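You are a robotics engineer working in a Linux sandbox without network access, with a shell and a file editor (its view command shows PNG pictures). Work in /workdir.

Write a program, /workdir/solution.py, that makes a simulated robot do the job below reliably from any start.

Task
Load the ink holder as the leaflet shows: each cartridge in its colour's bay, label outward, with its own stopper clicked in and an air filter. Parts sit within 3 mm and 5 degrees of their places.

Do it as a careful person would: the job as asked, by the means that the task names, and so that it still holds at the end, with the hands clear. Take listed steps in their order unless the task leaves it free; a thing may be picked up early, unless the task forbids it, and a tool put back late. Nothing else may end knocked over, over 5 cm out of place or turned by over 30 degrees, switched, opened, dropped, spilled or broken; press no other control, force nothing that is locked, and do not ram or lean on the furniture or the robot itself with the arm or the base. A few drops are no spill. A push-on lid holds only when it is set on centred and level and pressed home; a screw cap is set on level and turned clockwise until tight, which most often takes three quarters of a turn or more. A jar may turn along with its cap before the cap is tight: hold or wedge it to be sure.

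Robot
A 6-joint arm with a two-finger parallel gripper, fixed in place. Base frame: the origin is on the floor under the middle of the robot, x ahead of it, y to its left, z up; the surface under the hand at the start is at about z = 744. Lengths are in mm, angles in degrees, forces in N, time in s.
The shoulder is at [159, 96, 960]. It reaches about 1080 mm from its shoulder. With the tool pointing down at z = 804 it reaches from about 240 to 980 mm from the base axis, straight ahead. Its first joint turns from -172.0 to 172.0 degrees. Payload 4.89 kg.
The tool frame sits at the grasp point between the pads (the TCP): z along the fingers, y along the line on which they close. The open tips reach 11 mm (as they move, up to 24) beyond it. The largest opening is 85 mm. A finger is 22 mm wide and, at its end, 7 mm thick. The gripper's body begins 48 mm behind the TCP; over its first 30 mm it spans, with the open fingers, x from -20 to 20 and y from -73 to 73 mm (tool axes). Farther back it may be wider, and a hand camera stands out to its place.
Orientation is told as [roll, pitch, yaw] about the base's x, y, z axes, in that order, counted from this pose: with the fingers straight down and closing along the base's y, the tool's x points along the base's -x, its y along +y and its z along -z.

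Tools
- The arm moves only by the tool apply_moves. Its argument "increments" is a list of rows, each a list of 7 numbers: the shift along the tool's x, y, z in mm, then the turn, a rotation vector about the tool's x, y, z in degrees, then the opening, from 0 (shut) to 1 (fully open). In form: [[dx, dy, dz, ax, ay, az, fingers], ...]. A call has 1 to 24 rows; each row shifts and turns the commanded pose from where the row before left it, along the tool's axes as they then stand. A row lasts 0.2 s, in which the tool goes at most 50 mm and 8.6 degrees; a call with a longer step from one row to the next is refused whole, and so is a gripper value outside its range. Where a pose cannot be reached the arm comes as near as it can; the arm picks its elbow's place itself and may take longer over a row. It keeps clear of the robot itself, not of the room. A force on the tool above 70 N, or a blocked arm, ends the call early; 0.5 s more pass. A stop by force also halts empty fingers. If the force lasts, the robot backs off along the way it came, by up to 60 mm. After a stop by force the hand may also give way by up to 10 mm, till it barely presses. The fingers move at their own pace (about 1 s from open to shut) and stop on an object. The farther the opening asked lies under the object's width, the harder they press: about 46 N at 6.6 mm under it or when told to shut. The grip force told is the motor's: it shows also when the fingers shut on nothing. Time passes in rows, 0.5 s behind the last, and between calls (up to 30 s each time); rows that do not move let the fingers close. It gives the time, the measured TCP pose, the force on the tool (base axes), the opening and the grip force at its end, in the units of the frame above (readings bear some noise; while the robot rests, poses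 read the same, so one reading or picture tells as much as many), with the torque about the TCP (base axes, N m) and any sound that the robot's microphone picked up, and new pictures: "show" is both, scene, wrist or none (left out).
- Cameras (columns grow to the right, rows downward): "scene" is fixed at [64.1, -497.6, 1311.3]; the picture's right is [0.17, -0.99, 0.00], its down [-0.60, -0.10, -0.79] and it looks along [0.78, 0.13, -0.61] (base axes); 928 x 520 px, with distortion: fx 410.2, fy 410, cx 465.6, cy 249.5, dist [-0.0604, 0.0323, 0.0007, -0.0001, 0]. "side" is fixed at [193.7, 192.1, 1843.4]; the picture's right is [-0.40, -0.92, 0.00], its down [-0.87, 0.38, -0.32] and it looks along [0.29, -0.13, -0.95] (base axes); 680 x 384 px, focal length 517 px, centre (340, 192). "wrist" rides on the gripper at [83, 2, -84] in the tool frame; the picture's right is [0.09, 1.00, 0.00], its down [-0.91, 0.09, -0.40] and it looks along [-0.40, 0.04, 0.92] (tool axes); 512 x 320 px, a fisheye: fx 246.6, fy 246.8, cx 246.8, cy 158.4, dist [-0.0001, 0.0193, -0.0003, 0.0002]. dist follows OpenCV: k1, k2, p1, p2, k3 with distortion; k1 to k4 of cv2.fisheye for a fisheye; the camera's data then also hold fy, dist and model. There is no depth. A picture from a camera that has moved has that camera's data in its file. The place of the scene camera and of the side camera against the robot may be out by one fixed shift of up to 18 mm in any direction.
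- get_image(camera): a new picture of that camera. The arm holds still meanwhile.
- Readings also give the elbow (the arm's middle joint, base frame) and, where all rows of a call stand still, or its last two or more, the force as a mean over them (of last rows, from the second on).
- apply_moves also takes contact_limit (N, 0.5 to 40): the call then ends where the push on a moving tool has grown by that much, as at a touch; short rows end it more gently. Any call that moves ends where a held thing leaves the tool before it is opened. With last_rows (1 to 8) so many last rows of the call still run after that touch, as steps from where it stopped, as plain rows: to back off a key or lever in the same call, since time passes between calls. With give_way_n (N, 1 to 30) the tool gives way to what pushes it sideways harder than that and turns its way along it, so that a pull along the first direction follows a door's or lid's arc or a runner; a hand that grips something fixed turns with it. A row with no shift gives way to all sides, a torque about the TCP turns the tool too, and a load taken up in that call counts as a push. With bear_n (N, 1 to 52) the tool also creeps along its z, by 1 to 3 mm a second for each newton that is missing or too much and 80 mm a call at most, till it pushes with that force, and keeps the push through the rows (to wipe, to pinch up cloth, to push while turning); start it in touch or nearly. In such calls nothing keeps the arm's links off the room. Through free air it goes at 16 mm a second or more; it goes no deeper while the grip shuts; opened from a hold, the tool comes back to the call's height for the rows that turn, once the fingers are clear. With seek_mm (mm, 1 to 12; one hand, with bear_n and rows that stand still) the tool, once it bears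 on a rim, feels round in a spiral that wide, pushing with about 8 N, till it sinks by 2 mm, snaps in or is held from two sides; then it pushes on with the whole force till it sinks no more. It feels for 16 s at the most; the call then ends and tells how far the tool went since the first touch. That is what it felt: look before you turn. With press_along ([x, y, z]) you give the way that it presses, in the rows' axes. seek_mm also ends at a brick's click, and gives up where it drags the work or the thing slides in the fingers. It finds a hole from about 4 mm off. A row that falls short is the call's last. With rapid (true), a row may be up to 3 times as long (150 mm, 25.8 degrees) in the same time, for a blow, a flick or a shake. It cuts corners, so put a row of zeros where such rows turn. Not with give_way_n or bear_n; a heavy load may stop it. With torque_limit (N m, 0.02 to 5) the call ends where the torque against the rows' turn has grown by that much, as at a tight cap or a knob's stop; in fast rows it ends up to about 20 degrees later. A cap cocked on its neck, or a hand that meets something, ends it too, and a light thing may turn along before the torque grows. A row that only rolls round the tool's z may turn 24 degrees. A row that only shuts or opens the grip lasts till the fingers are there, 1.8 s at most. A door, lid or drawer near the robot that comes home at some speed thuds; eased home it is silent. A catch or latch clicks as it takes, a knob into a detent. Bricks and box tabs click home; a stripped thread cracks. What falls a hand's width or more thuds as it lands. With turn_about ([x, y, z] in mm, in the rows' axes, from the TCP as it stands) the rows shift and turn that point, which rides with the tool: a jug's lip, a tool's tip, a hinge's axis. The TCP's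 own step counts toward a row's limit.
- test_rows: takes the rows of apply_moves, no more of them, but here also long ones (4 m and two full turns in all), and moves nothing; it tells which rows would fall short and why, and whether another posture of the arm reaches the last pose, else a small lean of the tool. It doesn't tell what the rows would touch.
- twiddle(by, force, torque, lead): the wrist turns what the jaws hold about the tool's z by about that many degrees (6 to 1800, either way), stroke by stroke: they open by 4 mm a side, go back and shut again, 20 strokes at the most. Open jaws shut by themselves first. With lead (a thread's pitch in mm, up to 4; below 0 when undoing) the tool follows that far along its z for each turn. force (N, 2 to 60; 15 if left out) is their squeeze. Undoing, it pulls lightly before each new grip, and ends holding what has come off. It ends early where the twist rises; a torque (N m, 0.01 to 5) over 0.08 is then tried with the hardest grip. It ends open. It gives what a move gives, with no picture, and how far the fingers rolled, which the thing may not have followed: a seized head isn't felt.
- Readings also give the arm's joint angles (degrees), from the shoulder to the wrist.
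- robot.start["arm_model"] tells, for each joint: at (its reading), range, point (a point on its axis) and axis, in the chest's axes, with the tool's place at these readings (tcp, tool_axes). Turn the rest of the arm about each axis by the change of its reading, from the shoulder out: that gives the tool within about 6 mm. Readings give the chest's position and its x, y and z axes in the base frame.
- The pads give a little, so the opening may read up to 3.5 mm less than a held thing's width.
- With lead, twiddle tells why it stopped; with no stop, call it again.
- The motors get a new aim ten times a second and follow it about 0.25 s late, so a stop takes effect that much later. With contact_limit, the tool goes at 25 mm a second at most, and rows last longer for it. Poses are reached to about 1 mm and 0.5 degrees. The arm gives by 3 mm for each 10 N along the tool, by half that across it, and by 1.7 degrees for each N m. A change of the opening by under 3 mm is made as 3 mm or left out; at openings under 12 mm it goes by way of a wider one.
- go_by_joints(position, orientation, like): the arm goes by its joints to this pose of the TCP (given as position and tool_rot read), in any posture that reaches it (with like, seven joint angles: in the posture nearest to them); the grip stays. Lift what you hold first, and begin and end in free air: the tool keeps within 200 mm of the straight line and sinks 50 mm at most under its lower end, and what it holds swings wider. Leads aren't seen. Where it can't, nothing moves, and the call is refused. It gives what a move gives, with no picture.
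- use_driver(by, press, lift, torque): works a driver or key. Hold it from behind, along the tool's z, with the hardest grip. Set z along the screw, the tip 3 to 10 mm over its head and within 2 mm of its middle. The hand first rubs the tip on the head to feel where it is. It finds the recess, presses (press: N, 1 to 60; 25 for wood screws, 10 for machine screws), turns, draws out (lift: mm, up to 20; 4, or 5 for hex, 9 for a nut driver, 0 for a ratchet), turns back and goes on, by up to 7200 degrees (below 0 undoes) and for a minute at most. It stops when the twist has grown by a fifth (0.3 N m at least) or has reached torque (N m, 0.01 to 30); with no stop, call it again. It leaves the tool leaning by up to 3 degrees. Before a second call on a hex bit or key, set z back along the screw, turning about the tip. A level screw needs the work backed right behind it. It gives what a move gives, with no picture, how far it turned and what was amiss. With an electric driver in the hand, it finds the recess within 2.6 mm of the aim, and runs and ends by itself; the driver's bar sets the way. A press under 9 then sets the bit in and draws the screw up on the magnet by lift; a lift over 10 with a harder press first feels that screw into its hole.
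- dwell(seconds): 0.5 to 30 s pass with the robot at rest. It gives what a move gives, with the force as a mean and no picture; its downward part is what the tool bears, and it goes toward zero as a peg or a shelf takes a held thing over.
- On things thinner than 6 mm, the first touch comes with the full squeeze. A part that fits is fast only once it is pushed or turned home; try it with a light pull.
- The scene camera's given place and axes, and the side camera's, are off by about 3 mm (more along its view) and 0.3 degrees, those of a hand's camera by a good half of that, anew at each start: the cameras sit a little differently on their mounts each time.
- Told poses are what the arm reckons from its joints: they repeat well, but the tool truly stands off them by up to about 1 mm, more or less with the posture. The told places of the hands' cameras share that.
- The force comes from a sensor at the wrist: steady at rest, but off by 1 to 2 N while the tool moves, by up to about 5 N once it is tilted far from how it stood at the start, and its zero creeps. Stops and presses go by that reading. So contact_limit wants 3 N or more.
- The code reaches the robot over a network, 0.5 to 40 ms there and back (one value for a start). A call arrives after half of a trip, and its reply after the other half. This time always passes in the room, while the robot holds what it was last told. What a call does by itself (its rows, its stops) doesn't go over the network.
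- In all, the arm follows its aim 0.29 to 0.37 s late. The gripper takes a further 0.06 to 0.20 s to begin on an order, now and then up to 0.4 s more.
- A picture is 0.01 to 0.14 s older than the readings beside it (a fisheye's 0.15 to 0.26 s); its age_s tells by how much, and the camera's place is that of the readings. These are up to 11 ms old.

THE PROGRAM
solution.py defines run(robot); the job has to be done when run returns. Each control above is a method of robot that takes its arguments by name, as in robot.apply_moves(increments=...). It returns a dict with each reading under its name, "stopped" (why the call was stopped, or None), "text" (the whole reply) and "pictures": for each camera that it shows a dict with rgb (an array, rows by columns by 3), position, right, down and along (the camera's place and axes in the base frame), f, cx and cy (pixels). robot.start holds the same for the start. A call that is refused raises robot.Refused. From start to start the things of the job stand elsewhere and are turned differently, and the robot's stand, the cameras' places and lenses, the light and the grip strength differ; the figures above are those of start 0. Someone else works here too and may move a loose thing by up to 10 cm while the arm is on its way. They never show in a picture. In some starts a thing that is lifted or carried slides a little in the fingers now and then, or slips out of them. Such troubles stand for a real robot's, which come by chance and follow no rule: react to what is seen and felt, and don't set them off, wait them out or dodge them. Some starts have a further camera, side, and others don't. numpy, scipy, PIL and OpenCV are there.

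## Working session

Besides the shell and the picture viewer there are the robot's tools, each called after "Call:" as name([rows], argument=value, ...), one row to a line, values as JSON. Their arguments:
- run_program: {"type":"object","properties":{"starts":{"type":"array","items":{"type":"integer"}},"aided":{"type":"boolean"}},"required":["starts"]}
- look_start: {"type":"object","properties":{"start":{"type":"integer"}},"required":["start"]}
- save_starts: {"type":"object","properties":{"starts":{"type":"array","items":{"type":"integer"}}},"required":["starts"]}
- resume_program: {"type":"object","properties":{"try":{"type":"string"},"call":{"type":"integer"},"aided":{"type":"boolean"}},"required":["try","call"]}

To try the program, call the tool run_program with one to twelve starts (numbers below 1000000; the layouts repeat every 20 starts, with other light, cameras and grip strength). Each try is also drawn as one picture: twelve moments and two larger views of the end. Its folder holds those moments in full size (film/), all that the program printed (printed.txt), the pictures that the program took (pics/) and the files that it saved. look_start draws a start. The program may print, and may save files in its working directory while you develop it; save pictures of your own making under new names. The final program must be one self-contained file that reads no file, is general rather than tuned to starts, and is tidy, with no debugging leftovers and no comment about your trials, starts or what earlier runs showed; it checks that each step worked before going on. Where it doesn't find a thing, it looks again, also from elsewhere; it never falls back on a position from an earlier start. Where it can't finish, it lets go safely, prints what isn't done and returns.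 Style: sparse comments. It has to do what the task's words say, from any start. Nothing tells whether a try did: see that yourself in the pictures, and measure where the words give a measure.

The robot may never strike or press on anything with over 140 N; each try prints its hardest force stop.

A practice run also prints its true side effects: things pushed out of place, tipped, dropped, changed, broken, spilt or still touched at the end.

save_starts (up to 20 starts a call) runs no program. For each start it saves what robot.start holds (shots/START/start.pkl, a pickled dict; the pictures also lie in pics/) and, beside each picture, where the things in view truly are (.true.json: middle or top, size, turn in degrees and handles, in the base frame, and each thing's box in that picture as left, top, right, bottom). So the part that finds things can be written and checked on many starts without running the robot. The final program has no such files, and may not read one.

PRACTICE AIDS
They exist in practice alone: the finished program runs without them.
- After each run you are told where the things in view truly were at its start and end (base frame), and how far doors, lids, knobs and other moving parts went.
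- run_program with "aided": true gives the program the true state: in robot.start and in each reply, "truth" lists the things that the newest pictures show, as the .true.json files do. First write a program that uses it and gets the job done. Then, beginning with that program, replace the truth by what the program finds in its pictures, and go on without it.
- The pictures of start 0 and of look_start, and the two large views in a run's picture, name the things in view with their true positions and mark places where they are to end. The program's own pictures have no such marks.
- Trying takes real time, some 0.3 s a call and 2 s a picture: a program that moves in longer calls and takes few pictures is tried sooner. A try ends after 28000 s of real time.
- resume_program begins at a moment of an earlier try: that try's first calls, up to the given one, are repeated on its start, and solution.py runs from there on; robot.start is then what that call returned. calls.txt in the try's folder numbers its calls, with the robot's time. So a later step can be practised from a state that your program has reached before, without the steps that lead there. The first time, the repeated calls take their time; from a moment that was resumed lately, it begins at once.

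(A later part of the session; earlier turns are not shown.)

Call:
run_program(starts=[236,240,241,242,247,248,250,251,252,253,255,256], aided=true)

```text
start 236: the program ran to its end; ended at 1784 s after 874 calls; force stops 0; side effects: none; picture: runs/023_start236/film.png
truly, at the start (base frame, mm): black ink cartridge middle [485.0, 318.0, 781.0], turned -58.0 degrees; air filter middle [623.0, -459.0, 749.0], turned 121.0 degrees; cyan ink cartridge middle [667.0, 385.0, 781.0], turned -180.0 degrees; air filter middle [432.0, -348.0, 743.0], turned 91.0 degrees; magenta ink cartridge middle [474.0, 114.0, 781.0], turned -146.0 degrees; air filter middle [705.0, -204.0, 749.0], turned 178.0 degrees; yellow ink cartridge middle [654.0, 205.0, 781.0], turned 175.0 degrees; air filter middle [382.0, -397.0, 749.0], turned 153.0 degrees; orange ink cartridge middle [461.0, 246.0, 781.0], turned 91.0 degrees; air filter middle [458.0, -52.0, 749.0], turned 116.0 degrees; grey ink cartridge middle [760.0, 132.0, 781.0], turned 179.0 degrees; air filter middle [713.0, -383.0, 749.0], turned -70.0 degrees; black stopper middle [470.0, -1.0, 741.0], turned -42.0 degrees; cyan stopper middle [537.0, -127.0, 741.0], turned 74.0 degrees; magenta stopper middle [721.0, -299.0, 741.0], turned -5.0 degrees; yellow stopper middle [437.0, -96.0, 741.0], turned -71.0 degrees
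truly, at the end (base frame, mm): black ink cartridge middle [627.0, 97.0, 793.0], turned -91.0 degrees; air filter middle [637.0, -92.0, 843.0], turned 121.0 degrees; cyan ink cartridge middle [626.0, 50.0, 793.0], turned -91.0 degrees; air filter middle [638.0, -45.0, 843.0], turned -48.0 degrees; magenta ink cartridge middle [625.0, 3.0, 793.0], turned -91.0 degrees; air filter middle [641.0, 96.0, 843.0], turned 178.0 degrees; yellow ink cartridge middle [624.0, -44.0, 793.0], turned -91.0 degrees; air filter middle [636.0, -139.0, 843.0], turned 152.0 degrees; orange ink cartridge middle [623.0, -91.0, 793.0], turned -91.0 degrees; air filter middle [641.0, 50.0, 843.0], turned 116.0 degrees; grey ink cartridge middle [622.0, -138.0, 793.0], turned -91.0 degrees; air filter middle [639.0, 2.0, 843.0], turned -70.0 degrees; black stopper middle [612.0, 97.0, 843.0], turned -50.0 degrees; cyan stopper middle [612.0, 50.0, 843.0], turned 132.0 degrees; magenta stopper middle [610.0, 3.0, 843.0], turned 130.0 degrees; yellow stopper middle [609.0, -44.0, 843.0], turned -176.0 degrees
The holder is loaded.

start 240: the program ran to its end; ended at 2090 s after 926 calls; force stops 0; side effects: none; picture: runs/023_start240/film.png
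truly, at the start (base frame, mm): black ink cartridge middle [398.0, -54.0, 792.0], turned -179.0 degrees; air filter middle [590.0, -17.0, 772.0], turned -105.0 degrees; cyan ink cartridge middle [553.0, 124.0, 792.0], turned 72.0 degrees; air filter middle [367.0, -329.0, 760.0], turned -72.0 degrees; magenta ink cartridge middle [605.0, 357.0, 792.0], turned 160.0 degrees; air filter middle [345.0, -273.0, 760.0], turned -126.0 degrees; yellow ink cartridge middle [704.0, 160.0, 792.0], turned -150.0 degrees; air filter middle [643.0, -577.0, 760.0], turned 111.0 degrees; orange ink cartridge middle [502.0, 260.0, 792.0], turned -115.0 degrees; air filter middle [432.0, -208.0, 760.0], turned -125.0 degrees; grey ink cartridge middle [568.0, 283.0, 792.0], turned -11.0 degrees; air filter middle [721.0, -154.0, 754.0], turned 82.0 degrees; black stopper middle [456.0, -105.0, 752.0], turned 102.0 degrees; cyan stopper middle [418.0, -383.0, 752.0], turned -139.0 degrees; magenta stopper middle [686.0, -232.0, 752.0], turned 10.0 degrees; yellow stopper middle [487.0, -23.0, 752.0], turned -61.0 degrees
truly, at the end (base frame, mm): black ink cartridge middle [575.0, 26.0, 804.0], turned -94.0 degrees; air filter middle [432.0, 189.0, 754.0], turned 176.0 degrees; cyan ink cartridge middle [573.0, -22.0, 804.0], turned -93.0 degrees; air filter middle [367.0, -329.0, 760.0], turned -72.0 degrees; magenta ink cartridge middle [569.0, -69.0, 804.0], turned -94.0 degrees; air filter middle [345.0, -273.0, 760.0], turned -126.0 degrees; yellow ink cartridge middle [658.0, 139.0, 772.0], turned -141.0 degrees; air filter middle [643.0, -577.0, 760.0], turned 111.0 degrees; orange ink cartridge middle [502.0, 260.0, 792.0], turned -115.0 degrees; air filter middle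 [432.0, -208.0, 760.0], turned -125.0 degrees; grey ink cartridge middle [568.0, 283.0, 792.0], turned -11.0 degrees; air filter middle [626.0, -150.0, 754.0], turned -114.0 degrees; black stopper middle [430.0, 141.0, 752.0], turned -124.0 degrees; cyan stopper middle [418.0, -383.0, 752.0], turned -139.0 degrees; magenta stopper middle [686.0, -232.0, 752.0], turned 10.0 degrees; yellow stopper middle [408.0, -158.0, 752.0], turned -96.0 degrees
Not done: cartridge for yellow, orange, grey; filter for black, cyan, magenta, yellow, orange, grey; stopper for black, cyan, magenta, yellow, orange, grey.

start 241: the program ran to its end; ended at 1795 s after 835 calls; force stops 0; side effects: none; picture: runs/023_start241/film.png
truly, at the start (base frame, mm): black ink cartridge middle [604.0, 126.0, 788.0], turned -15.0 degrees; air filter middle [620.0, -154.0, 756.0], turned 85.0 degrees; cyan ink cartridge middle [845.0, 437.0, 788.0], turned -178.0 degrees; air filter middle [894.0, 27.0, 756.0], turned -71.0 degrees; magenta ink cartridge middle [746.0, 459.0, 788.0], turned 65.0 degrees; air filter middle [885.0, 236.0, 756.0], turned 40.0 degrees; yellow ink cartridge middle [556.0, 354.0, 788.0], turned 68.0 degrees; air filter middle [542.0, 97.0, 756.0], turned 26.0 degrees; orange ink cartridge middle [592.0, 223.0, 788.0], turned -12.0 degrees; air filter middle [896.0, -166.0, 756.0], turned -4.0 degrees; grey ink cartridge middle [731.0, 571.0, 788.0], turned 34.0 degrees; air filter middle [811.0, 178.0, 756.0], turned -85.0 degrees; black stopper middle [767.0, -186.0, 748.0], turned -129.0 degrees; cyan stopper middle [743.0, 60.0, 760.0], turned 13.0 degrees; magenta stopper middle [661.0, -245.0, 748.0], turned -135.0 degrees; yellow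 stopper middle [807.0, -14.0, 748.0], turned 67.0 degrees
truly, at the end (base frame, mm): black ink cartridge middle [726.0, 299.0, 800.0], turned -84.0 degrees; air filter middle [751.0, 206.0, 850.0], turned 85.0 degrees; cyan ink cartridge middle [731.0, 252.0, 800.0], turned -84.0 degrees; air filter middle [755.0, 159.0, 850.0], turned -71.0 degrees; magenta ink cartridge middle [736.0, 205.0, 800.0], turned -84.0 degrees; air filter middle [746.0, 253.0, 850.0], turned 40.0 degrees; yellow ink cartridge middle [741.0, 158.0, 800.0], turned -84.0 degrees; air filter middle [765.0, 65.0, 850.0], turned 124.0 degrees; orange ink cartridge middle [746.0, 111.0, 800.0], turned -84.0 degrees; air filter middle [761.0, 112.0, 850.0], turned -4.0 degrees; grey ink cartridge middle [751.0, 64.0, 800.0], turned -84.0 degrees; air filter middle [741.0, 300.0, 850.0], turned -85.0 degrees; black stopper middle [712.0, 298.0, 850.0], turned 169.0 degrees; cyan stopper middle [717.0, 251.0, 850.0], turned -166.0 degrees; magenta stopper middle [722.0, 203.0, 850.0], turned 152.0 degrees; yellow stopper middle [727.0, 156.0, 850.0], turned 153.0 degrees
The holder is loaded.

start 242: the program ran to its end; ended at 1544 s after 727 calls; force stops 0; side effects: none; picture: runs/023_start242/film.png
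truly, at the start (base frame, mm): black ink cartridge middle [539.0, 270.0, 786.0], turned 20.0 degrees; air filter middle [699.0, -191.0, 754.0], turned -147.0 degrees; cyan ink cartridge middle [649.0, 359.0, 786.0], turned 69.0 degrees; air filter middle [728.0, -230.0, 748.0], turned -30.0 degrees; magenta ink cartridge middle [530.0, 195.0, 786.0], turned -175.0 degrees; air filter middle [741.0, -375.0, 754.0], turned 167.0 degrees; yellow ink cartridge middle [491.0, 405.0, 786.0], turned -174.0 degrees; air filter middle [551.0, -161.0, 754.0], turned -63.0 degrees; orange ink cartridge middle [732.0, 230.0, 786.0], turned 1.0 degrees; air filter middle [768.0, -202.0, 754.0], turned 101.0 degrees; grey ink cartridge middle [619.0, 234.0, 786.0], turned -164.0 degrees; air filter middle [703.0, -116.0, 754.0], turned 154.0 degrees; black stopper middle [477.0, -59.0, 746.0], turned -172.0 degrees; cyan stopper middle [440.0, 13.0, 746.0], turned 16.0 degrees; magenta stopper middle [504.0, -170.0, 746.0], turned 70.0 degrees; yellow stopper middle [724.0, -298.0, 746.0], turned -149.0 degrees
truly, at the end (base frame, mm): black ink cartridge middle [628.0, 92.0, 798.0], turned -92.0 degrees; air filter middle [640.0, -4.0, 848.0], turned -147.0 degrees; cyan ink cartridge middle [627.0, 44.0, 798.0], turned -92.0 degrees; air filter middle [636.0, -98.0, 848.0], turned -139.0 degrees; magenta ink cartridge middle [625.0, -3.0, 798.0], turned -92.0 degrees; air filter middle [635.0, -144.0, 848.0], turned 167.0 degrees; yellow ink cartridge middle [624.0, -49.0, 798.0], turned -92.0 degrees; air filter middle [643.0, 91.0, 848.0], turned -63.0 degrees; orange ink cartridge middle [621.0, -97.0, 798.0], turned -92.0 degrees; air filter middle [639.0, -50.0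, 848.0], turned 100.0 degrees; grey ink cartridge middle [620.0, -143.0, 798.0], turned -92.0 degrees; air filter middle [641.0, 44.0, 848.0], turned 155.0 degrees; black stopper middle [614.0, 92.0, 848.0], turned 158.0 degrees; cyan stopper middle [612.0, 45.0, 848.0], turned 179.0 degrees; magenta stopper middle [611.0, -3.0, 848.0], turned 141.0 degrees; yellow stopper middle [609.0, -49.0, 848.0], turned 177.0 degrees
The holder is loaded.

start 247: the program ran to its end; ended at 1974 s after 911 calls; force stops 0; side effects: none; picture: runs/023_start247/film.png
truly, at the start (base frame, mm): black ink cartridge middle [858.0, 13.0, 789.0], turned -154.0 degrees; air filter middle [536.0, -280.0, 757.0], turned 163.0 degrees; cyan ink cartridge middle [665.0, 257.0, 789.0], turned -83.0 degrees; air filter middle [832.0, -172.0, 757.0], turned -154.0 degrees; magenta ink cartridge middle [601.0, 358.0, 789.0], turned -108.0 degrees; air filter middle [533.0, -394.0, 757.0], turned 87.0 degrees; yellow ink cartridge middle [486.0, 174.0, 789.0], turned 16.0 degrees; air filter middle [682.0, -237.0, 757.0], turned 116.0 degrees; orange ink cartridge middle [790.0, 239.0, 789.0], turned -49.0 degrees; air filter middle [599.0, -186.0, 757.0], turned -88.0 degrees; grey ink cartridge middle [801.0, 360.0, 789.0], turned 59.0 degrees; air filter middle [802.0, -38.0, 752.0], turned 104.0 degrees; black stopper middle [590.0, -384.0, 749.0], turned 10.0 degrees; cyan stopper middle [763.0, -26.0, 750.0], turned 30.0 degrees; magenta stopper middle [798.0, -389.0, 749.0], turned 122.0 degrees; yellow stopper middle [858.0, -63.0, 749.0], turned 85.0 degrees
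truly, at the end (base frame, mm): black ink cartridge middle [684.0, 107.0, 801.0], turned -87.0 degrees; air filter middle [707.0, -34.0, 852.0], turned 163.0 degrees; cyan ink cartridge middle [686.0, 59.0, 801.0], turned -87.0 degrees; air filter middle [704.0, 13.0, 852.0], turned -154.0 degrees; magenta ink cartridge middle [689.0, 12.0, 801.0], turned -87.0 degrees; air filter middle [710.0, -81.0, 852.0], turned 86.0 degrees; yellow ink cartridge middle [693.0, -35.0, 801.0], turned -86.0 degrees; air filter middle [698.0, 107.0, 851.0], turned 176.0 degrees; orange ink cartridge middle [695.0, -81.0, 801.0], turned -86.0 degrees; air filter middle [701.0, 60.0, 852.0], turned -88.0 degrees; grey ink cartridge middle [698.0, -129.0, 801.0], turned -86.0 degrees; air filter middle [712.0, -128.0, 852.0], turned -142.0 degrees; black stopper middle [670.0, 106.0, 851.0], turned -178.0 degrees; cyan stopper middle [672.0, 58.0, 851.0], turned 121.0 degrees; magenta stopper middle [674.0, 11.0, 851.0], turned 164.0 degrees; yellow stopper middle [678.0, -35.0, 851.0], turned 157.0 degrees
The holder is loaded.

start 248: the program ran to its end; ended at 1413 s after 697 calls; force stops 0; side effects: none; picture: runs/023_start248/film.png
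truly, at the start (base frame, mm): black ink cartridge middle [498.0, 73.0, 787.0], turned 76.0 degrees; air filter middle [515.0, -122.0, 755.0], turned 132.0 degrees; cyan ink cartridge middle [795.0, -17.0, 787.0], turned -136.0 degrees; air filter middle [540.0, -486.0, 755.0], turned -10.0 degrees; magenta ink cartridge middle [690.0, 257.0, 787.0], turned -71.0 degrees; air filter middle [830.0, -598.0, 755.0], turned 41.0 degrees; yellow ink cartridge middle [450.0, -82.0, 787.0], turned 3.0 degrees; air filter middle [838.0, -457.0, 755.0], turned -54.0 degrees; orange ink cartridge middle [640.0, 135.0, 787.0], turned -113.0 degrees; air filter middle [489.0, -317.0, 755.0], turned 110.0 degrees; grey ink cartridge middle [525.0, -1.0, 787.0], turned -146.0 degrees; air filter middle [634.0, -365.0, 755.0], turned -40.0 degrees; black stopper middle [612.0, -249.0, 747.0], turned 165.0 degrees; cyan stopper middle [825.0, -343.0, 747.0], turned -12.0 degrees; magenta stopper middle [822.0, -500.0, 747.0], turned -149.0 degrees; yellow stopper middle [706.0, -343.0, 747.0], turned -108.0 degrees
truly, at the end (base frame, mm): black ink cartridge middle [660.0, -55.0, 799.0], turned -86.0 degrees; air filter middle [678.0, -101.0, 849.0], turned 131.0 degrees; cyan ink cartridge middle [663.0, -102.0, 799.0], turned -86.0 degrees; air filter middle [688.0, -242.0, 849.0], turned -10.0 degrees; magenta ink cartridge middle [667.0, -149.0, 799.0], turned -86.0 degrees; air filter middle [692.0, -288.0, 850.0], turned 56.0 degrees; yellow ink cartridge middle [670.0, -195.0, 799.0], turned -86.0 degrees; air filter middle [685.0, -194.0, 850.0], turned -54.0 degrees; orange ink cartridge middle [673.0, -242.0, 799.0], turned -86.0 degrees; air filter middle [681.0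, -148.0, 850.0], turned 110.0 degrees; grey ink cartridge middle [677.0, -289.0, 799.0], turned -86.0 degrees; air filter middle [674.0, -54.0, 850.0], turned 35.0 degrees; black stopper middle [645.0, -56.0, 849.0], turned 176.0 degrees; cyan stopper middle [649.0, -103.0, 849.0], turned -164.0 degrees; magenta stopper middle [652.0, -150.0, 849.0], turned -177.0 degrees; yellow stopper middle [656.0, -197.0, 849.0], turned -176.0 degrees
The holder is loaded.

start 250: the program ran to its end; ended at 1593 s after 777 calls; force stops 0; side effects: none; picture: runs/023_start250/film.png
truly, at the start (base frame, mm): black ink cartridge middle [460.0, 434.0, 783.0], turned 48.0 degrees; air filter middle [814.0, 134.0, 751.0], turned 38.0 degrees; cyan ink cartridge middle [743.0, 309.0, 783.0], turned -126.0 degrees; air filter middle [445.0, 25.0, 751.0], turned -10.0 degrees; magenta ink cartridge middle [681.0, 420.0, 783.0], turned -34.0 degrees; air filter middle [503.0, -13.0, 751.0], turned -55.0 degrees; yellow ink cartridge middle [607.0, 452.0, 783.0], turned 26.0 degrees; air filter middle [780.0, -18.0, 751.0], turned 59.0 degrees; orange ink cartridge middle [512.0, 324.0, 783.0], turned 116.0 degrees; air filter middle [568.0, -68.0, 751.0], turned -136.0 degrees; grey ink cartridge middle [583.0, 376.0, 783.0], turned -17.0 degrees; air filter middle [751.0, -323.0, 751.0], turned 0.0 degrees; black stopper middle [535.0, -268.0, 743.0], turned -25.0 degrees; cyan stopper middle [592.0, 120.0, 743.0], turned -105.0 degrees; magenta stopper middle [556.0, 6.0, 743.0], turned -20.0 degrees; yellow stopper middle [614.0, -265.0, 743.0], turned 98.0 degrees
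truly, at the end (base frame, mm): black ink cartridge middle [645.0, 223.0, 795.0], turned -85.0 degrees; air filter middle [663.0, 177.0, 845.0], turned 39.0 degrees; cyan ink cartridge middle [649.0, 176.0, 795.0], turned -85.0 degrees; air filter middle [672.0, 83.0, 845.0], turned -10.0 degrees; magenta ink cartridge middle [653.0, 129.0, 795.0], turned -85.0 degrees; air filter middle [679.0, -11.0, 846.0], turned -112.0 degrees; yellow ink cartridge middle [657.0, 82.0, 795.0], turned -85.0 degrees; air filter middle [667.0, 130.0, 845.0], turned 29.0 degrees; orange ink cartridge middle [660.0, 35.0, 795.0], turned -85.0 degrees; air filter middle [659.0, 224.0, 845.0], turned -136.0 degrees; grey ink cartridge middle [665.0, -12.0, 795.0], turned -85.0 degrees; air filter middle [674.0, 36.0, 845.0], turned 0.0 degrees; black stopper middle [630.0, 222.0, 845.0], turned -174.0 degrees; cyan stopper middle [634.0, 175.0, 845.0], turned 132.0 degrees; magenta stopper middle [638.0, 128.0, 845.0], turned 176.0 degrees; yellow stopper middle [642.0, 81.0, 845.0], turned -21.0 degrees
The holder is loaded.

start 251: the program ran to its end; ended at 1811 s after 891 calls; force stops 0; side effects: none; picture: runs/023_start251/film.png
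truly, at the start (base frame, mm): black ink cartridge middle [520.0, -10.0, 778.0], turned 176.0 degrees; air filter middle [629.0, -124.0, 746.0], turned -161.0 degrees; cyan ink cartridge middle [917.0, 319.0, 778.0], turned 6.0 degrees; air filter middle [819.0, -459.0, 746.0], turned -131.0 degrees; magenta ink cartridge middle [726.0, 271.0, 778.0], turned -16.0 degrees; air filter middle [772.0, -227.0, 740.0], turned -14.0 degrees; yellow ink cartridge middle [820.0, 177.0, 778.0], turned -179.0 degrees; air filter middle [580.0, -533.0, 746.0], turned -94.0 degrees; orange ink cartridge middle [823.0, 31.0, 778.0], turned 80.0 degrees; air filter middle [489.0, -219.0, 746.0], turned 121.0 degrees; grey ink cartridge middle [606.0, 194.0, 778.0], turned -93.0 degrees; air filter middle [771.0, -310.0, 746.0], turned -138.0 degrees; black stopper middle [551.0, -469.0, 738.0], turned 3.0 degrees; cyan stopper middle [775.0, -562.0, 738.0], turned -99.0 degrees; magenta stopper middle [875.0, -233.0, 738.0], turned -121.0 degrees; yellow stopper middle [803.0, -133.0, 740.0], turned -69.0 degrees
truly, at the end (base frame, mm): black ink cartridge middle [733.0, -20.0, 790.0], turned -96.0 degrees; air filter middle [743.0, -68.0, 840.0], turned -161.0 degrees; cyan ink cartridge middle [728.0, -66.0, 790.0], turned -97.0 degrees; air filter middle [726.0, -208.0, 840.0], turned -131.0 degrees; magenta ink cartridge middle [722.0, -113.0, 790.0], turned -97.0 degrees; air filter middle [737.0, -115.0, 840.0], turned 39.0 degrees; yellow ink cartridge middle [716.0, -160.0, 790.0], turned -97.0 degrees; air filter middle [720.0, -255.0, 840.0], turned -93.0 degrees; orange ink cartridge middle [711.0, -206.0, 790.0], turned -97.0 degrees; air filter middle [731.0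, -161.0, 840.0], turned 121.0 degrees; grey ink cartridge middle [706.0, -253.0, 790.0], turned -97.0 degrees; air filter middle [748.0, -21.0, 840.0], turned -137.0 degrees; black stopper middle [719.0, -18.0, 839.0], turned 159.0 degrees; cyan stopper middle [714.0, -64.0, 839.0], turned 150.0 degrees; magenta stopper middle [708.0, -111.0, 839.0], turned 131.0 degrees; yellow stopper middle [702.0, -158.0, 839.0], turned 0.0 degrees
The holder is loaded.

start 252: the program ran to its end; ended at 1566 s after 736 calls; force stops 0; side effects: none; picture: runs/023_start252/film.png
truly, at the start (base frame, mm): black ink cartridge middle [852.0, 470.0, 797.0], turned 45.0 degrees; air filter middle [855.0, 90.0, 761.0], turned 12.0 degrees; cyan ink cartridge middle [735.0, 288.0, 797.0], turned -5.0 degrees; air filter middle [798.0, 41.0, 765.0], turned -132.0 degrees; magenta ink cartridge middle [627.0, 292.0, 797.0], turned 176.0 degrees; air filter middle [871.0, -131.0, 765.0], turned -140.0 degrees; yellow ink cartridge middle [655.0, 398.0, 797.0], turned 155.0 degrees; air filter middle [611.0, -33.0, 765.0], turned -178.0 degrees; orange ink cartridge middle [825.0, 406.0, 797.0], turned -106.0 degrees; air filter middle [573.0, 39.0, 765.0], turned 149.0 degrees; grey ink cartridge middle [896.0, 225.0, 797.0], turned -144.0 degrees; air filter middle [570.0, -139.0, 765.0], turned 146.0 degrees; black stopper middle [814.0, -332.0, 757.0], turned -161.0 degrees; cyan stopper middle [786.0, -139.0, 757.0], turned 101.0 degrees; magenta stopper middle [737.0, -20.0, 769.0], turned 174.0 degrees; yellow stopper middle [855.0, 25.0, 759.0], turned -171.0 degrees
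truly, at the end (base frame, mm): black ink cartridge middle [742.0, 167.0, 809.0], turned -91.0 degrees; air filter middle [755.0, 119.0, 859.0], turned 177.0 degrees; cyan ink cartridge middle [740.0, 119.0, 809.0], turned -91.0 degrees; air filter middle [756.0, 166.0, 859.0], turned -133.0 degrees; magenta ink cartridge middle [740.0, 72.0, 809.0], turned -91.0 degrees; air filter middle [753.0, -22.0, 859.0], turned -141.0 degrees; yellow ink cartridge middle [739.0, 25.0, 809.0], turned -91.0 degrees; air filter middle [753.0, 25.0, 859.0], turned -177.0 degrees; orange ink cartridge middle [738.0, -22.0, 809.0], turned -91.0 degrees; air filter middle [754.0, 71.0, 859.0], turned 149.0 degrees; grey ink cartridge middle [737.0, -69.0, 809.0], turned -91.0 degrees; air filter middle [752.0, -69.0, 859.0], turned 146.0 degrees; black stopper middle [727.0, 167.0, 858.0], turned 146.0 degrees; cyan stopper middle [726.0, 119.0, 858.0], turned 161.0 degrees; magenta stopper middle [725.0, 72.0, 858.0], turned -163.0 degrees; yellow stopper middle [724.0, 26.0, 858.0], turned 97.0 degrees
The holder is loaded.

start 253: the program ran to its end; ended at 1697 s after 830 calls; force stops 0; side effects: none; picture: runs/023_start253/film.png
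truly, at the start (base frame, mm): black ink cartridge middle [690.0, 393.0, 780.0], turned -31.0 degrees; air filter middle [689.0, 10.0, 748.0], turned 63.0 degrees; cyan ink cartridge middle [529.0, 278.0, 780.0], turned -11.0 degrees; air filter middle [766.0, 20.0, 760.0], turned -160.0 degrees; magenta ink cartridge middle [627.0, 286.0, 780.0], turned -88.0 degrees; air filter middle [606.0, -217.0, 748.0], turned 102.0 degrees; yellow ink cartridge middle [566.0, 158.0, 780.0], turned 38.0 degrees; air filter middle [607.0, -125.0, 748.0], turned 4.0 degrees; orange ink cartridge middle [803.0, 441.0, 780.0], turned -175.0 degrees; air filter middle [655.0, -207.0, 748.0], turned -179.0 degrees; grey ink cartridge middle [818.0, 280.0, 780.0], turned 19.0 degrees; air filter middle [655.0, 48.0, 748.0], turned -1.0 degrees; black stopper middle [904.0, -88.0, 740.0], turned 81.0 degrees; cyan stopper middle [673.0, 99.0, 740.0], turned 144.0 degrees; magenta stopper middle [596.0, 24.0, 740.0], turned 123.0 degrees; yellow stopper middle [680.0, -69.0, 740.0], turned -113.0 degrees
truly, at the end (base frame, mm): black ink cartridge middle [744.0, 201.0, 792.0], turned -86.0 degrees; air filter middle [758.0, 202.0, 842.0], turned 64.0 degrees; cyan ink cartridge middle [747.0, 154.0, 792.0], turned -86.0 degrees; air filter middle [764.0, 109.0, 842.0], turned 12.0 degrees; magenta ink cartridge middle [750.0, 108.0, 792.0], turned -86.0 degrees; air filter middle [774.0, -32.0, 842.0], turned 102.0 degrees; yellow ink cartridge middle [754.0, 60.0, 792.0], turned -86.0 degrees; air filter middle [768.0, 61.0, 842.0], turned 4.0 degrees; orange ink cartridge middle [757.0, 13.0, 792.0], turned -86.0 degrees; air filter middle [772.0, 14.0, 842.0], turned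 -179.0 degrees; grey ink cartridge middle [760.0, -33.0, 792.0], turned -86.0 degrees; air filter middle [761.0, 155.0, 842.0], turned -1.0 degrees; black stopper middle [729.0, 200.0, 841.0], turned 133.0 degrees; cyan stopper middle [732.0, 153.0, 841.0], turned -169.0 degrees; magenta stopper middle [736.0, 107.0, 841.0], turned 150.0 degrees; yellow stopper middle [739.0, 60.0, 841.0], turned 148.0 degrees
The holder is loaded.

start 255: the program ran to its end; ended at 1862 s after 897 calls; force stops 0; side effects: none; picture: runs/023_start255/film.png
truly, at the start (base frame, mm): black ink cartridge middle [605.0, 293.0, 778.0], turned 51.0 degrees; air filter middle [786.0, -52.0, 742.0], turned -24.0 degrees; cyan ink cartridge middle [856.0, 185.0, 778.0], turned -28.0 degrees; air filter middle [573.0, -140.0, 746.0], turned -82.0 degrees; magenta ink cartridge middle [520.0, -29.0, 778.0], turned -158.0 degrees; air filter middle [638.0, -204.0, 746.0], turned -121.0 degrees; yellow ink cartridge middle [608.0, 161.0, 778.0], turned -110.0 degrees; air filter middle [803.0, -215.0, 746.0], turned -165.0 degrees; orange ink cartridge middle [600.0, -62.0, 778.0], turned 9.0 degrees; air filter middle [632.0, -145.0, 746.0], turned 150.0 degrees; grey ink cartridge middle [839.0, 297.0, 778.0], turned 30.0 degrees; air filter middle [556.0, -237.0, 746.0], turned -1.0 degrees; black stopper middle [706.0, -62.0, 750.0], turned -93.0 degrees; cyan stopper middle [669.0, 45.0, 738.0], turned -152.0 degrees; magenta stopper middle [818.0, -413.0, 738.0], turned 166.0 degrees; yellow stopper middle [687.0, -237.0, 738.0], turned -89.0 degrees
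truly, at the end (base frame, mm): black ink cartridge middle [734.0, 77.0, 790.0], turned -95.0 degrees; air filter middle [744.0, 29.0, 840.0], turned 23.0 degrees; cyan ink cartridge middle [730.0, 30.0, 790.0], turned -95.0 degrees; air filter middle [741.0, -18.0, 840.0], turned -81.0 degrees; magenta ink cartridge middle [727.0, -17.0, 790.0], turned -95.0 degrees; air filter middle [734.0, -112.0, 840.0], turned -121.0 degrees; yellow ink cartridge middle [723.0, -64.0, 790.0], turned -95.0 degrees; air filter middle [737.0, -65.0, 840.0], turned -165.0 degrees; orange ink cartridge middle [720.0, -111.0, 790.0], turned -95.0 degrees; air filter middle [748.0, 77.0, 840.0], turned 149.0 degrees; grey ink cartridge middle [716.0, -158.0, 790.0], turned -95.0 degrees; air filter middle [731.0, -160.0, 840.0], turned -1.0 degrees; black stopper middle [719.0, 79.0, 839.0], turned 24.0 degrees; cyan stopper middle [715.0, 32.0, 839.0], turned 137.0 degrees; magenta stopper middle [712.0, -16.0, 839.0], turned 140.0 degrees; yellow stopper middle [708.0, -62.0, 839.0], turned -175.0 degrees
The holder is loaded.

start 256: the program ran to its end; ended at 1726 s after 833 calls; force stops 0; side effects: none; picture: runs/023_start256/film.png
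truly, at the start (base frame, mm): black ink cartridge middle [485.0, 318.0, 781.0], turned -58.0 degrees; air filter middle [623.0, -459.0, 749.0], turned 121.0 degrees; cyan ink cartridge middle [667.0, 385.0, 781.0], turned -180.0 degrees; air filter middle [409.0, -351.0, 743.0], turned -79.0 degrees; magenta ink cartridge middle [474.0, 114.0, 781.0], turned -146.0 degrees; air filter middle [705.0, -204.0, 749.0], turned 178.0 degrees; yellow ink cartridge middle [654.0, 205.0, 781.0], turned 175.0 degrees; air filter middle [382.0, -397.0, 749.0], turned 153.0 degrees; orange ink cartridge middle [461.0, 246.0, 781.0], turned 91.0 degrees; air filter middle [458.0, -52.0, 749.0], turned 116.0 degrees; grey ink cartridge middle [760.0, 132.0, 781.0], turned 179.0 degrees; air filter middle [713.0, -383.0, 749.0], turned -70.0 degrees; black stopper middle [470.0, -1.0, 741.0], turned -42.0 degrees; cyan stopper middle [537.0, -127.0, 741.0], turned 74.0 degrees; magenta stopper middle [721.0, -299.0, 741.0], turned -5.0 degrees; yellow stopper middle [437.0, -96.0, 741.0], turned -71.0 degrees
truly, at the end (base frame, mm): black ink cartridge middle [626.0, 97.0, 793.0], turned -91.0 degrees; air filter middle [637.0, -92.0, 843.0], turned 121.0 degrees; cyan ink cartridge middle [626.0, 50.0, 793.0], turned -91.0 degrees; air filter middle [639.0, -45.0, 843.0], turned -172.0 degrees; magenta ink cartridge middle [624.0, 3.0, 793.0], turned -91.0 degrees; air filter middle [641.0, 96.0, 843.0], turned 178.0 degrees; yellow ink cartridge middle [624.0, -44.0, 793.0], turned -91.0 degrees; air filter middle [636.0, -138.0, 843.0], turned 153.0 degrees; orange ink cartridge middle [622.0, -91.0, 793.0], turned -91.0 degrees; air filter middle [641.0, 50.0, 843.0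], turned 116.0 degrees; grey ink cartridge middle [621.0, -138.0, 793.0], turned -91.0 degrees; air filter middle [638.0, 2.0, 843.0], turned -70.0 degrees; black stopper middle [612.0, 97.0, 843.0], turned 179.0 degrees; cyan stopper middle [612.0, 51.0, 843.0], turned 160.0 degrees; magenta stopper middle [609.0, 3.0, 843.0], turned 160.0 degrees; yellow stopper middle [610.0, -44.0, 843.0], turned 180.0 degrees
The holder is loaded.
```

```bash
cd /workdir && wc -l src/*.py && cat mk.sh lg.sh sl.sh
```

```text
   160 src/a_geom.py
   167 src/b_arm.py
    61 src/c_edges.py
    65 src/d_holder.py
   148 src/e_cartridge.py
   182 src/f_small.py
   191 src/g_room.py
    74 src/g_tumbled.py
   244 src/h_plan.py
   184 src/j_hand.py
   200 src/k_eyes.py
   202 src/m_job.py
    38 src/w_dbg.py
    23 src/x_chaos.py
    28 src/x_close.py
    39 src/x_collect.py
    67 src/x_exp.py
    18 src/x_run.py
  2091 total
#!/bin/bash
# ./mk.sh -> debug build; ./mk.sh final -> clean build; ./mk.sh x_foo -> debug build + experiment
cd /workdir
if [ "$1" = final ]; then cat src/[a-v]_*.py | grep -v '#DBG' > solution.py
elif [ -n "$1" ]; then cat src/[a-w]_*.py src/$1.py > solution.py
else cat src/[a-w]_*.py > solution.py; fi
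python -m py_compile solution.py
#!/bin/bash
# condensed log: ./lg.sh RUN [pattern]
for d in /workdir/runs/$1_start*; do echo "== $(basename $d)"; grep -E "${2:-Setback|Gave|STOP|TEXT|inspect False|END|Not done|Traceback|Error|drag|met }" $d/log.txt | cut -c1-${3:-170}; done
#!/bin/bash
# slice of a log: ./sl.sh RUN START T0 T1 [pattern] [width]
f=/workdir/runs/$1_start$2/log.txt; [ -f $f ] || f=/workdir/runs/$1_start$2/printed.txt
grep -v '^   \.' $f | awk -v a=$3 -v b=$4 '{if ($1+0>0) t=$1+0; if (t>a && t<b) print}' | grep -E "${5:-.}" | cut -c1-${6:-170}
```

```bash
cd /workdir && cat src/m_job.py
```

```text
def place_of(kind, colour, cartridge=None):
    top = cartridge.pose if cartridge else Pose([BAY_X, BAY_Y[COLOURS.index(colour)], SEATED_Z])
    return top.p if kind == "cartridge" else top([PORT_X[kind], 0, SHAPES[kind].half])


class Job:
    def __init__(self, robot):
        self.arm = Arm(robot)
        self.room = Room(self.arm)
        self.planner = Planner(self.room)
        self.hand = Hand(self.arm, self.room)
        self.scout = Scout(self.hand)
        self.fitted = {kind: {} for kind in ("cartridge", "filter", "stopper")}

    def lacking(self, kind):
        return [colour for colour in COLOURS if colour not in self.fitted[kind]]

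    def work(self):
        self.scout.find_holder()
        self.attempt(self.scout.search)
        for part in [thing for thing in self.room.things if thing.kind != "cartridge"]:
            self.attempt(self.fetch_out, part)
        self.attempt(self.clear_bays)
        for kind in (*self.fitted, "filter"):
            self.fit_all(kind)
            if self.lacking("cartridge"):
                return

    def attempt(self, step, *arguments):
        try:
            step(*arguments)
            return True
        except Setback as setback:
            print(f"Setback: {setback}.")
            self.free_hand()
            return False

    def free_hand(self):
        """Sets down what is still held, on a free spot or else right below."""
        try:
            if self.hand.held:
                self.set_aside()
        except Setback:
            if self.hand.held:
                self.arm.move(self.arm.aim.at_height(tip_reach(self.arm.width)), step=3, contact_limit=4)
                self.hand.let_go(8)

    def set_aside(self):
        tool = self.planner.setting(self.hand.held, self.hand.grasp)
        if tool is None:
            raise Setback("there is no room to set it down")
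        self.hand.put_down(tool)

    def clear_bays(self):
        for y in self.scout.odd_bays():
            self.attempt(self.clear_bay, y)

    def clear_bay(self, y):
        while self.hand.fish(y):
            tool = self.arm.tool
            stray = Thing("filter", along_axis(tool([0, 0, tip_reach(self.arm.width) - 8]), tool.R[:, 0]))
            self.hand.held, self.hand.grasp = stray, Grasp(stray, tool.R, stray.pose.p, 0, 8, False)
            self.set_aside()
            self.scout.inspect(stray)

    def hemmed_in(self, part):
        """Whether the hand cannot take a part straight to its port once the steps before it are done."""
        earlier = [Thing(kind, Pose(place_of(kind, colour))) for colour in COLOURS
                   for kind in itertools.takewhile(part.kind.__ne__, self.fitted)]
        self.room.things += earlier
        grasp = self.planner.grasp_to_insert(part, place_of(part.kind, part.colour or COLOURS[2]))
        del self.room.things[-len(earlier):]
        return grasp is None

    def fetch_out(self, part):
        if self.hemmed_in(part) and self.scout.inspect(part) and self.hemmed_in(part):
            self.shift(part)

    def next_thing(self, kind):
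        """The loose thing whose turn it is; cartridges go in the leaflet's order."""
        wanted = {"cartridge": self.lacking(kind)[:1], "filter": [None], "stopper": self.lacking(kind)}[kind]
        loose = [thing for thing in self.room.things
                 if thing.kind == kind and not thing.done and thing.colour in wanted and thing.tries < 4]
        return min(loose, key=lambda thing: (thing.tries // 3, wanted.index(thing.colour), length(thing.pose.p - self.arm.tool.p)), default=None)

    def fit_all(self, kind):
        searches = 0
        while self.lacking(kind):
            thing, lacking = self.next_thing(kind), len(self.lacking(kind))
            if thing:
                self.attempt(self.advance, thing)
                searches *= len(self.lacking(kind)) == lacking
            elif searches < 5:
                searches += 1
                self.attempt(self.scout.search)
            else:
                return

    def advance(self, thing):
        """Puts a thing in its place, or else where it can be gripped better."""
        kind = thing.kind
        thing.tries += 1
        there = self.scout.inspect(thing)
        colour = self.lacking(kind)[0] if kind == "filter" else thing.colour
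        if not there or thing.kind != kind or colour is None:
            return
        goal = place_of(kind, colour, self.fitted["cartridge"].get(colour))
        if not thing.sits_at(goal):
            grasp = self.planner.grasp_to_insert(thing, goal)
            if grasp is None:
                return self.shift(thing)
            self.hand.take(thing, grasp)
            (self.seat if kind == "cartridge" else self.plug)(thing, goal)
        if kind != "cartridge":
            self.press_home(thing, goal)
        thing.done, self.fitted[kind][colour] = True, thing
        log('DONE', kind, colour) #DBG

    def shift(self, thing):
        grasp = self.planner.grasp_to_shift(thing)
        if grasp:
            self.hand.take(thing, grasp)
            self.set_aside()
        else:
            tool, way = self.planner.dragging(thing)
            self.hand.drag(tool, way)
            thing.pose = thing.pose.shifted(way)

    def bring(self, thing, goal, depth):
        """Carries the held thing to just above its opening. Gives the tool's pose with the thing in place."""
        def insertion():
            tool = self.planner.insertion(thing, self.hand.grasp, goal)
            if tool is None:
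                raise Setback("it lies badly in the fingers")
            return tool
        self.hand.go_over(insertion().shifted((depth + 6) * UP))
        self.scout.check_grip()
        tool = insertion()
        self.hand.lower(tool.shifted((depth + 4) * UP), 0)
        return tool

    def seat(self, cartridge, goal):
        depth = HOLDER[2] - BAY_FLOOR
        tool = self.bring(cartridge, goal, depth)
        self.hand.feel_in(tool, depth)
        left = self.hand.lower(self.arm.aim.at_height(tool.p[2] - 3), limit=10) - 3
        log('  seat left %.1f' % left, self.arm.force) #DBG
        if left > 11:
            self.set_aside()
            self.clear_bay(goal[1])
            raise Setback("the cartridge did not reach its bay's floor")
        self.hand.let_go(6)
        cartridge.pose = Pose(goal)
        if not self.scout.inspect(cartridge, 1) or not cartridge.sits_at(goal):
            raise Setback("the cartridge does not sit right")

    def plug(self, part, goal):
        arm, hand, shape = self.arm, self.hand, SHAPES[part.kind]
        tool = self.bring(part, goal, shape.stem)
        entry = min(hand.grasp.overhang(part, tool.R), shape.stem)
        arm.heard.clear()
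        hand.feel_in(tool.shifted((shape.stem - entry) * UP), entry)
        left = hand.lower(arm.aim.at_height(tool.p[2] + shape.stem - entry - 3), 15, limit=12 if part.kind == "filter" else 4) - 3
        log('  plug left %.1f' % left, arm.force, swing_and_yaw(tool.R)[1]) #DBG
        hand.let_go(7)
        part.pose = Pose(goal)

    def press_home(self, part, goal):
        arm, hand = self.arm, self.hand
        top = Pose(goal + (SHAPES[part.kind].top + tip_reach(0)) * UP, tool_axes(0))
        hand.go_over(top)
        arm.jaws(0)
        left = hand.lower(top.shifted(-2 * UP), 10) - 2
        if part.kind == "stopper":
            pressed = left < 4 and hand.push(60, 4, lambda: any("snap" in line for line in arm.heard))
        else:
            pressed = left < 11 and hand.push(40, max(left, 0) + 4)
        height = arm.tool.p[2] - top.p[2]
        log('  press touch %.1f end %.1f' % (left, height), arm.force, arm.heard) #DBG
        arm.move(arm.aim.shifted(40 * UP), step=15)
        if not (pressed and -3.5 < height < 2):
            raise Setback(f"the {part.kind} did not go home")

    def withdraw(self):
        self.free_hand()
        self.arm.move(self.arm.aim.shifted(60 * UP))
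        if self.scout.surveys:
            self.hand.go_over(self.room.within_reach(Pose([-150, -100, 320], tool_axes(0))))


def run(robot):
    job = Job(robot)
    for step in (job.work, job.withdraw):
        try:
            step()
        except (Setback, robot.Refused) as trouble:
            print(f"Gave up: {trouble}.")
    dbg_end(job) #DBG
    undone = [f"{kind} for {', '.join(job.lacking(kind))}" for kind in job.fitted if job.lacking(kind)]
    print(f"Not done: {'; '.join(undone)}." if undone else "The holder is loaded.")
```

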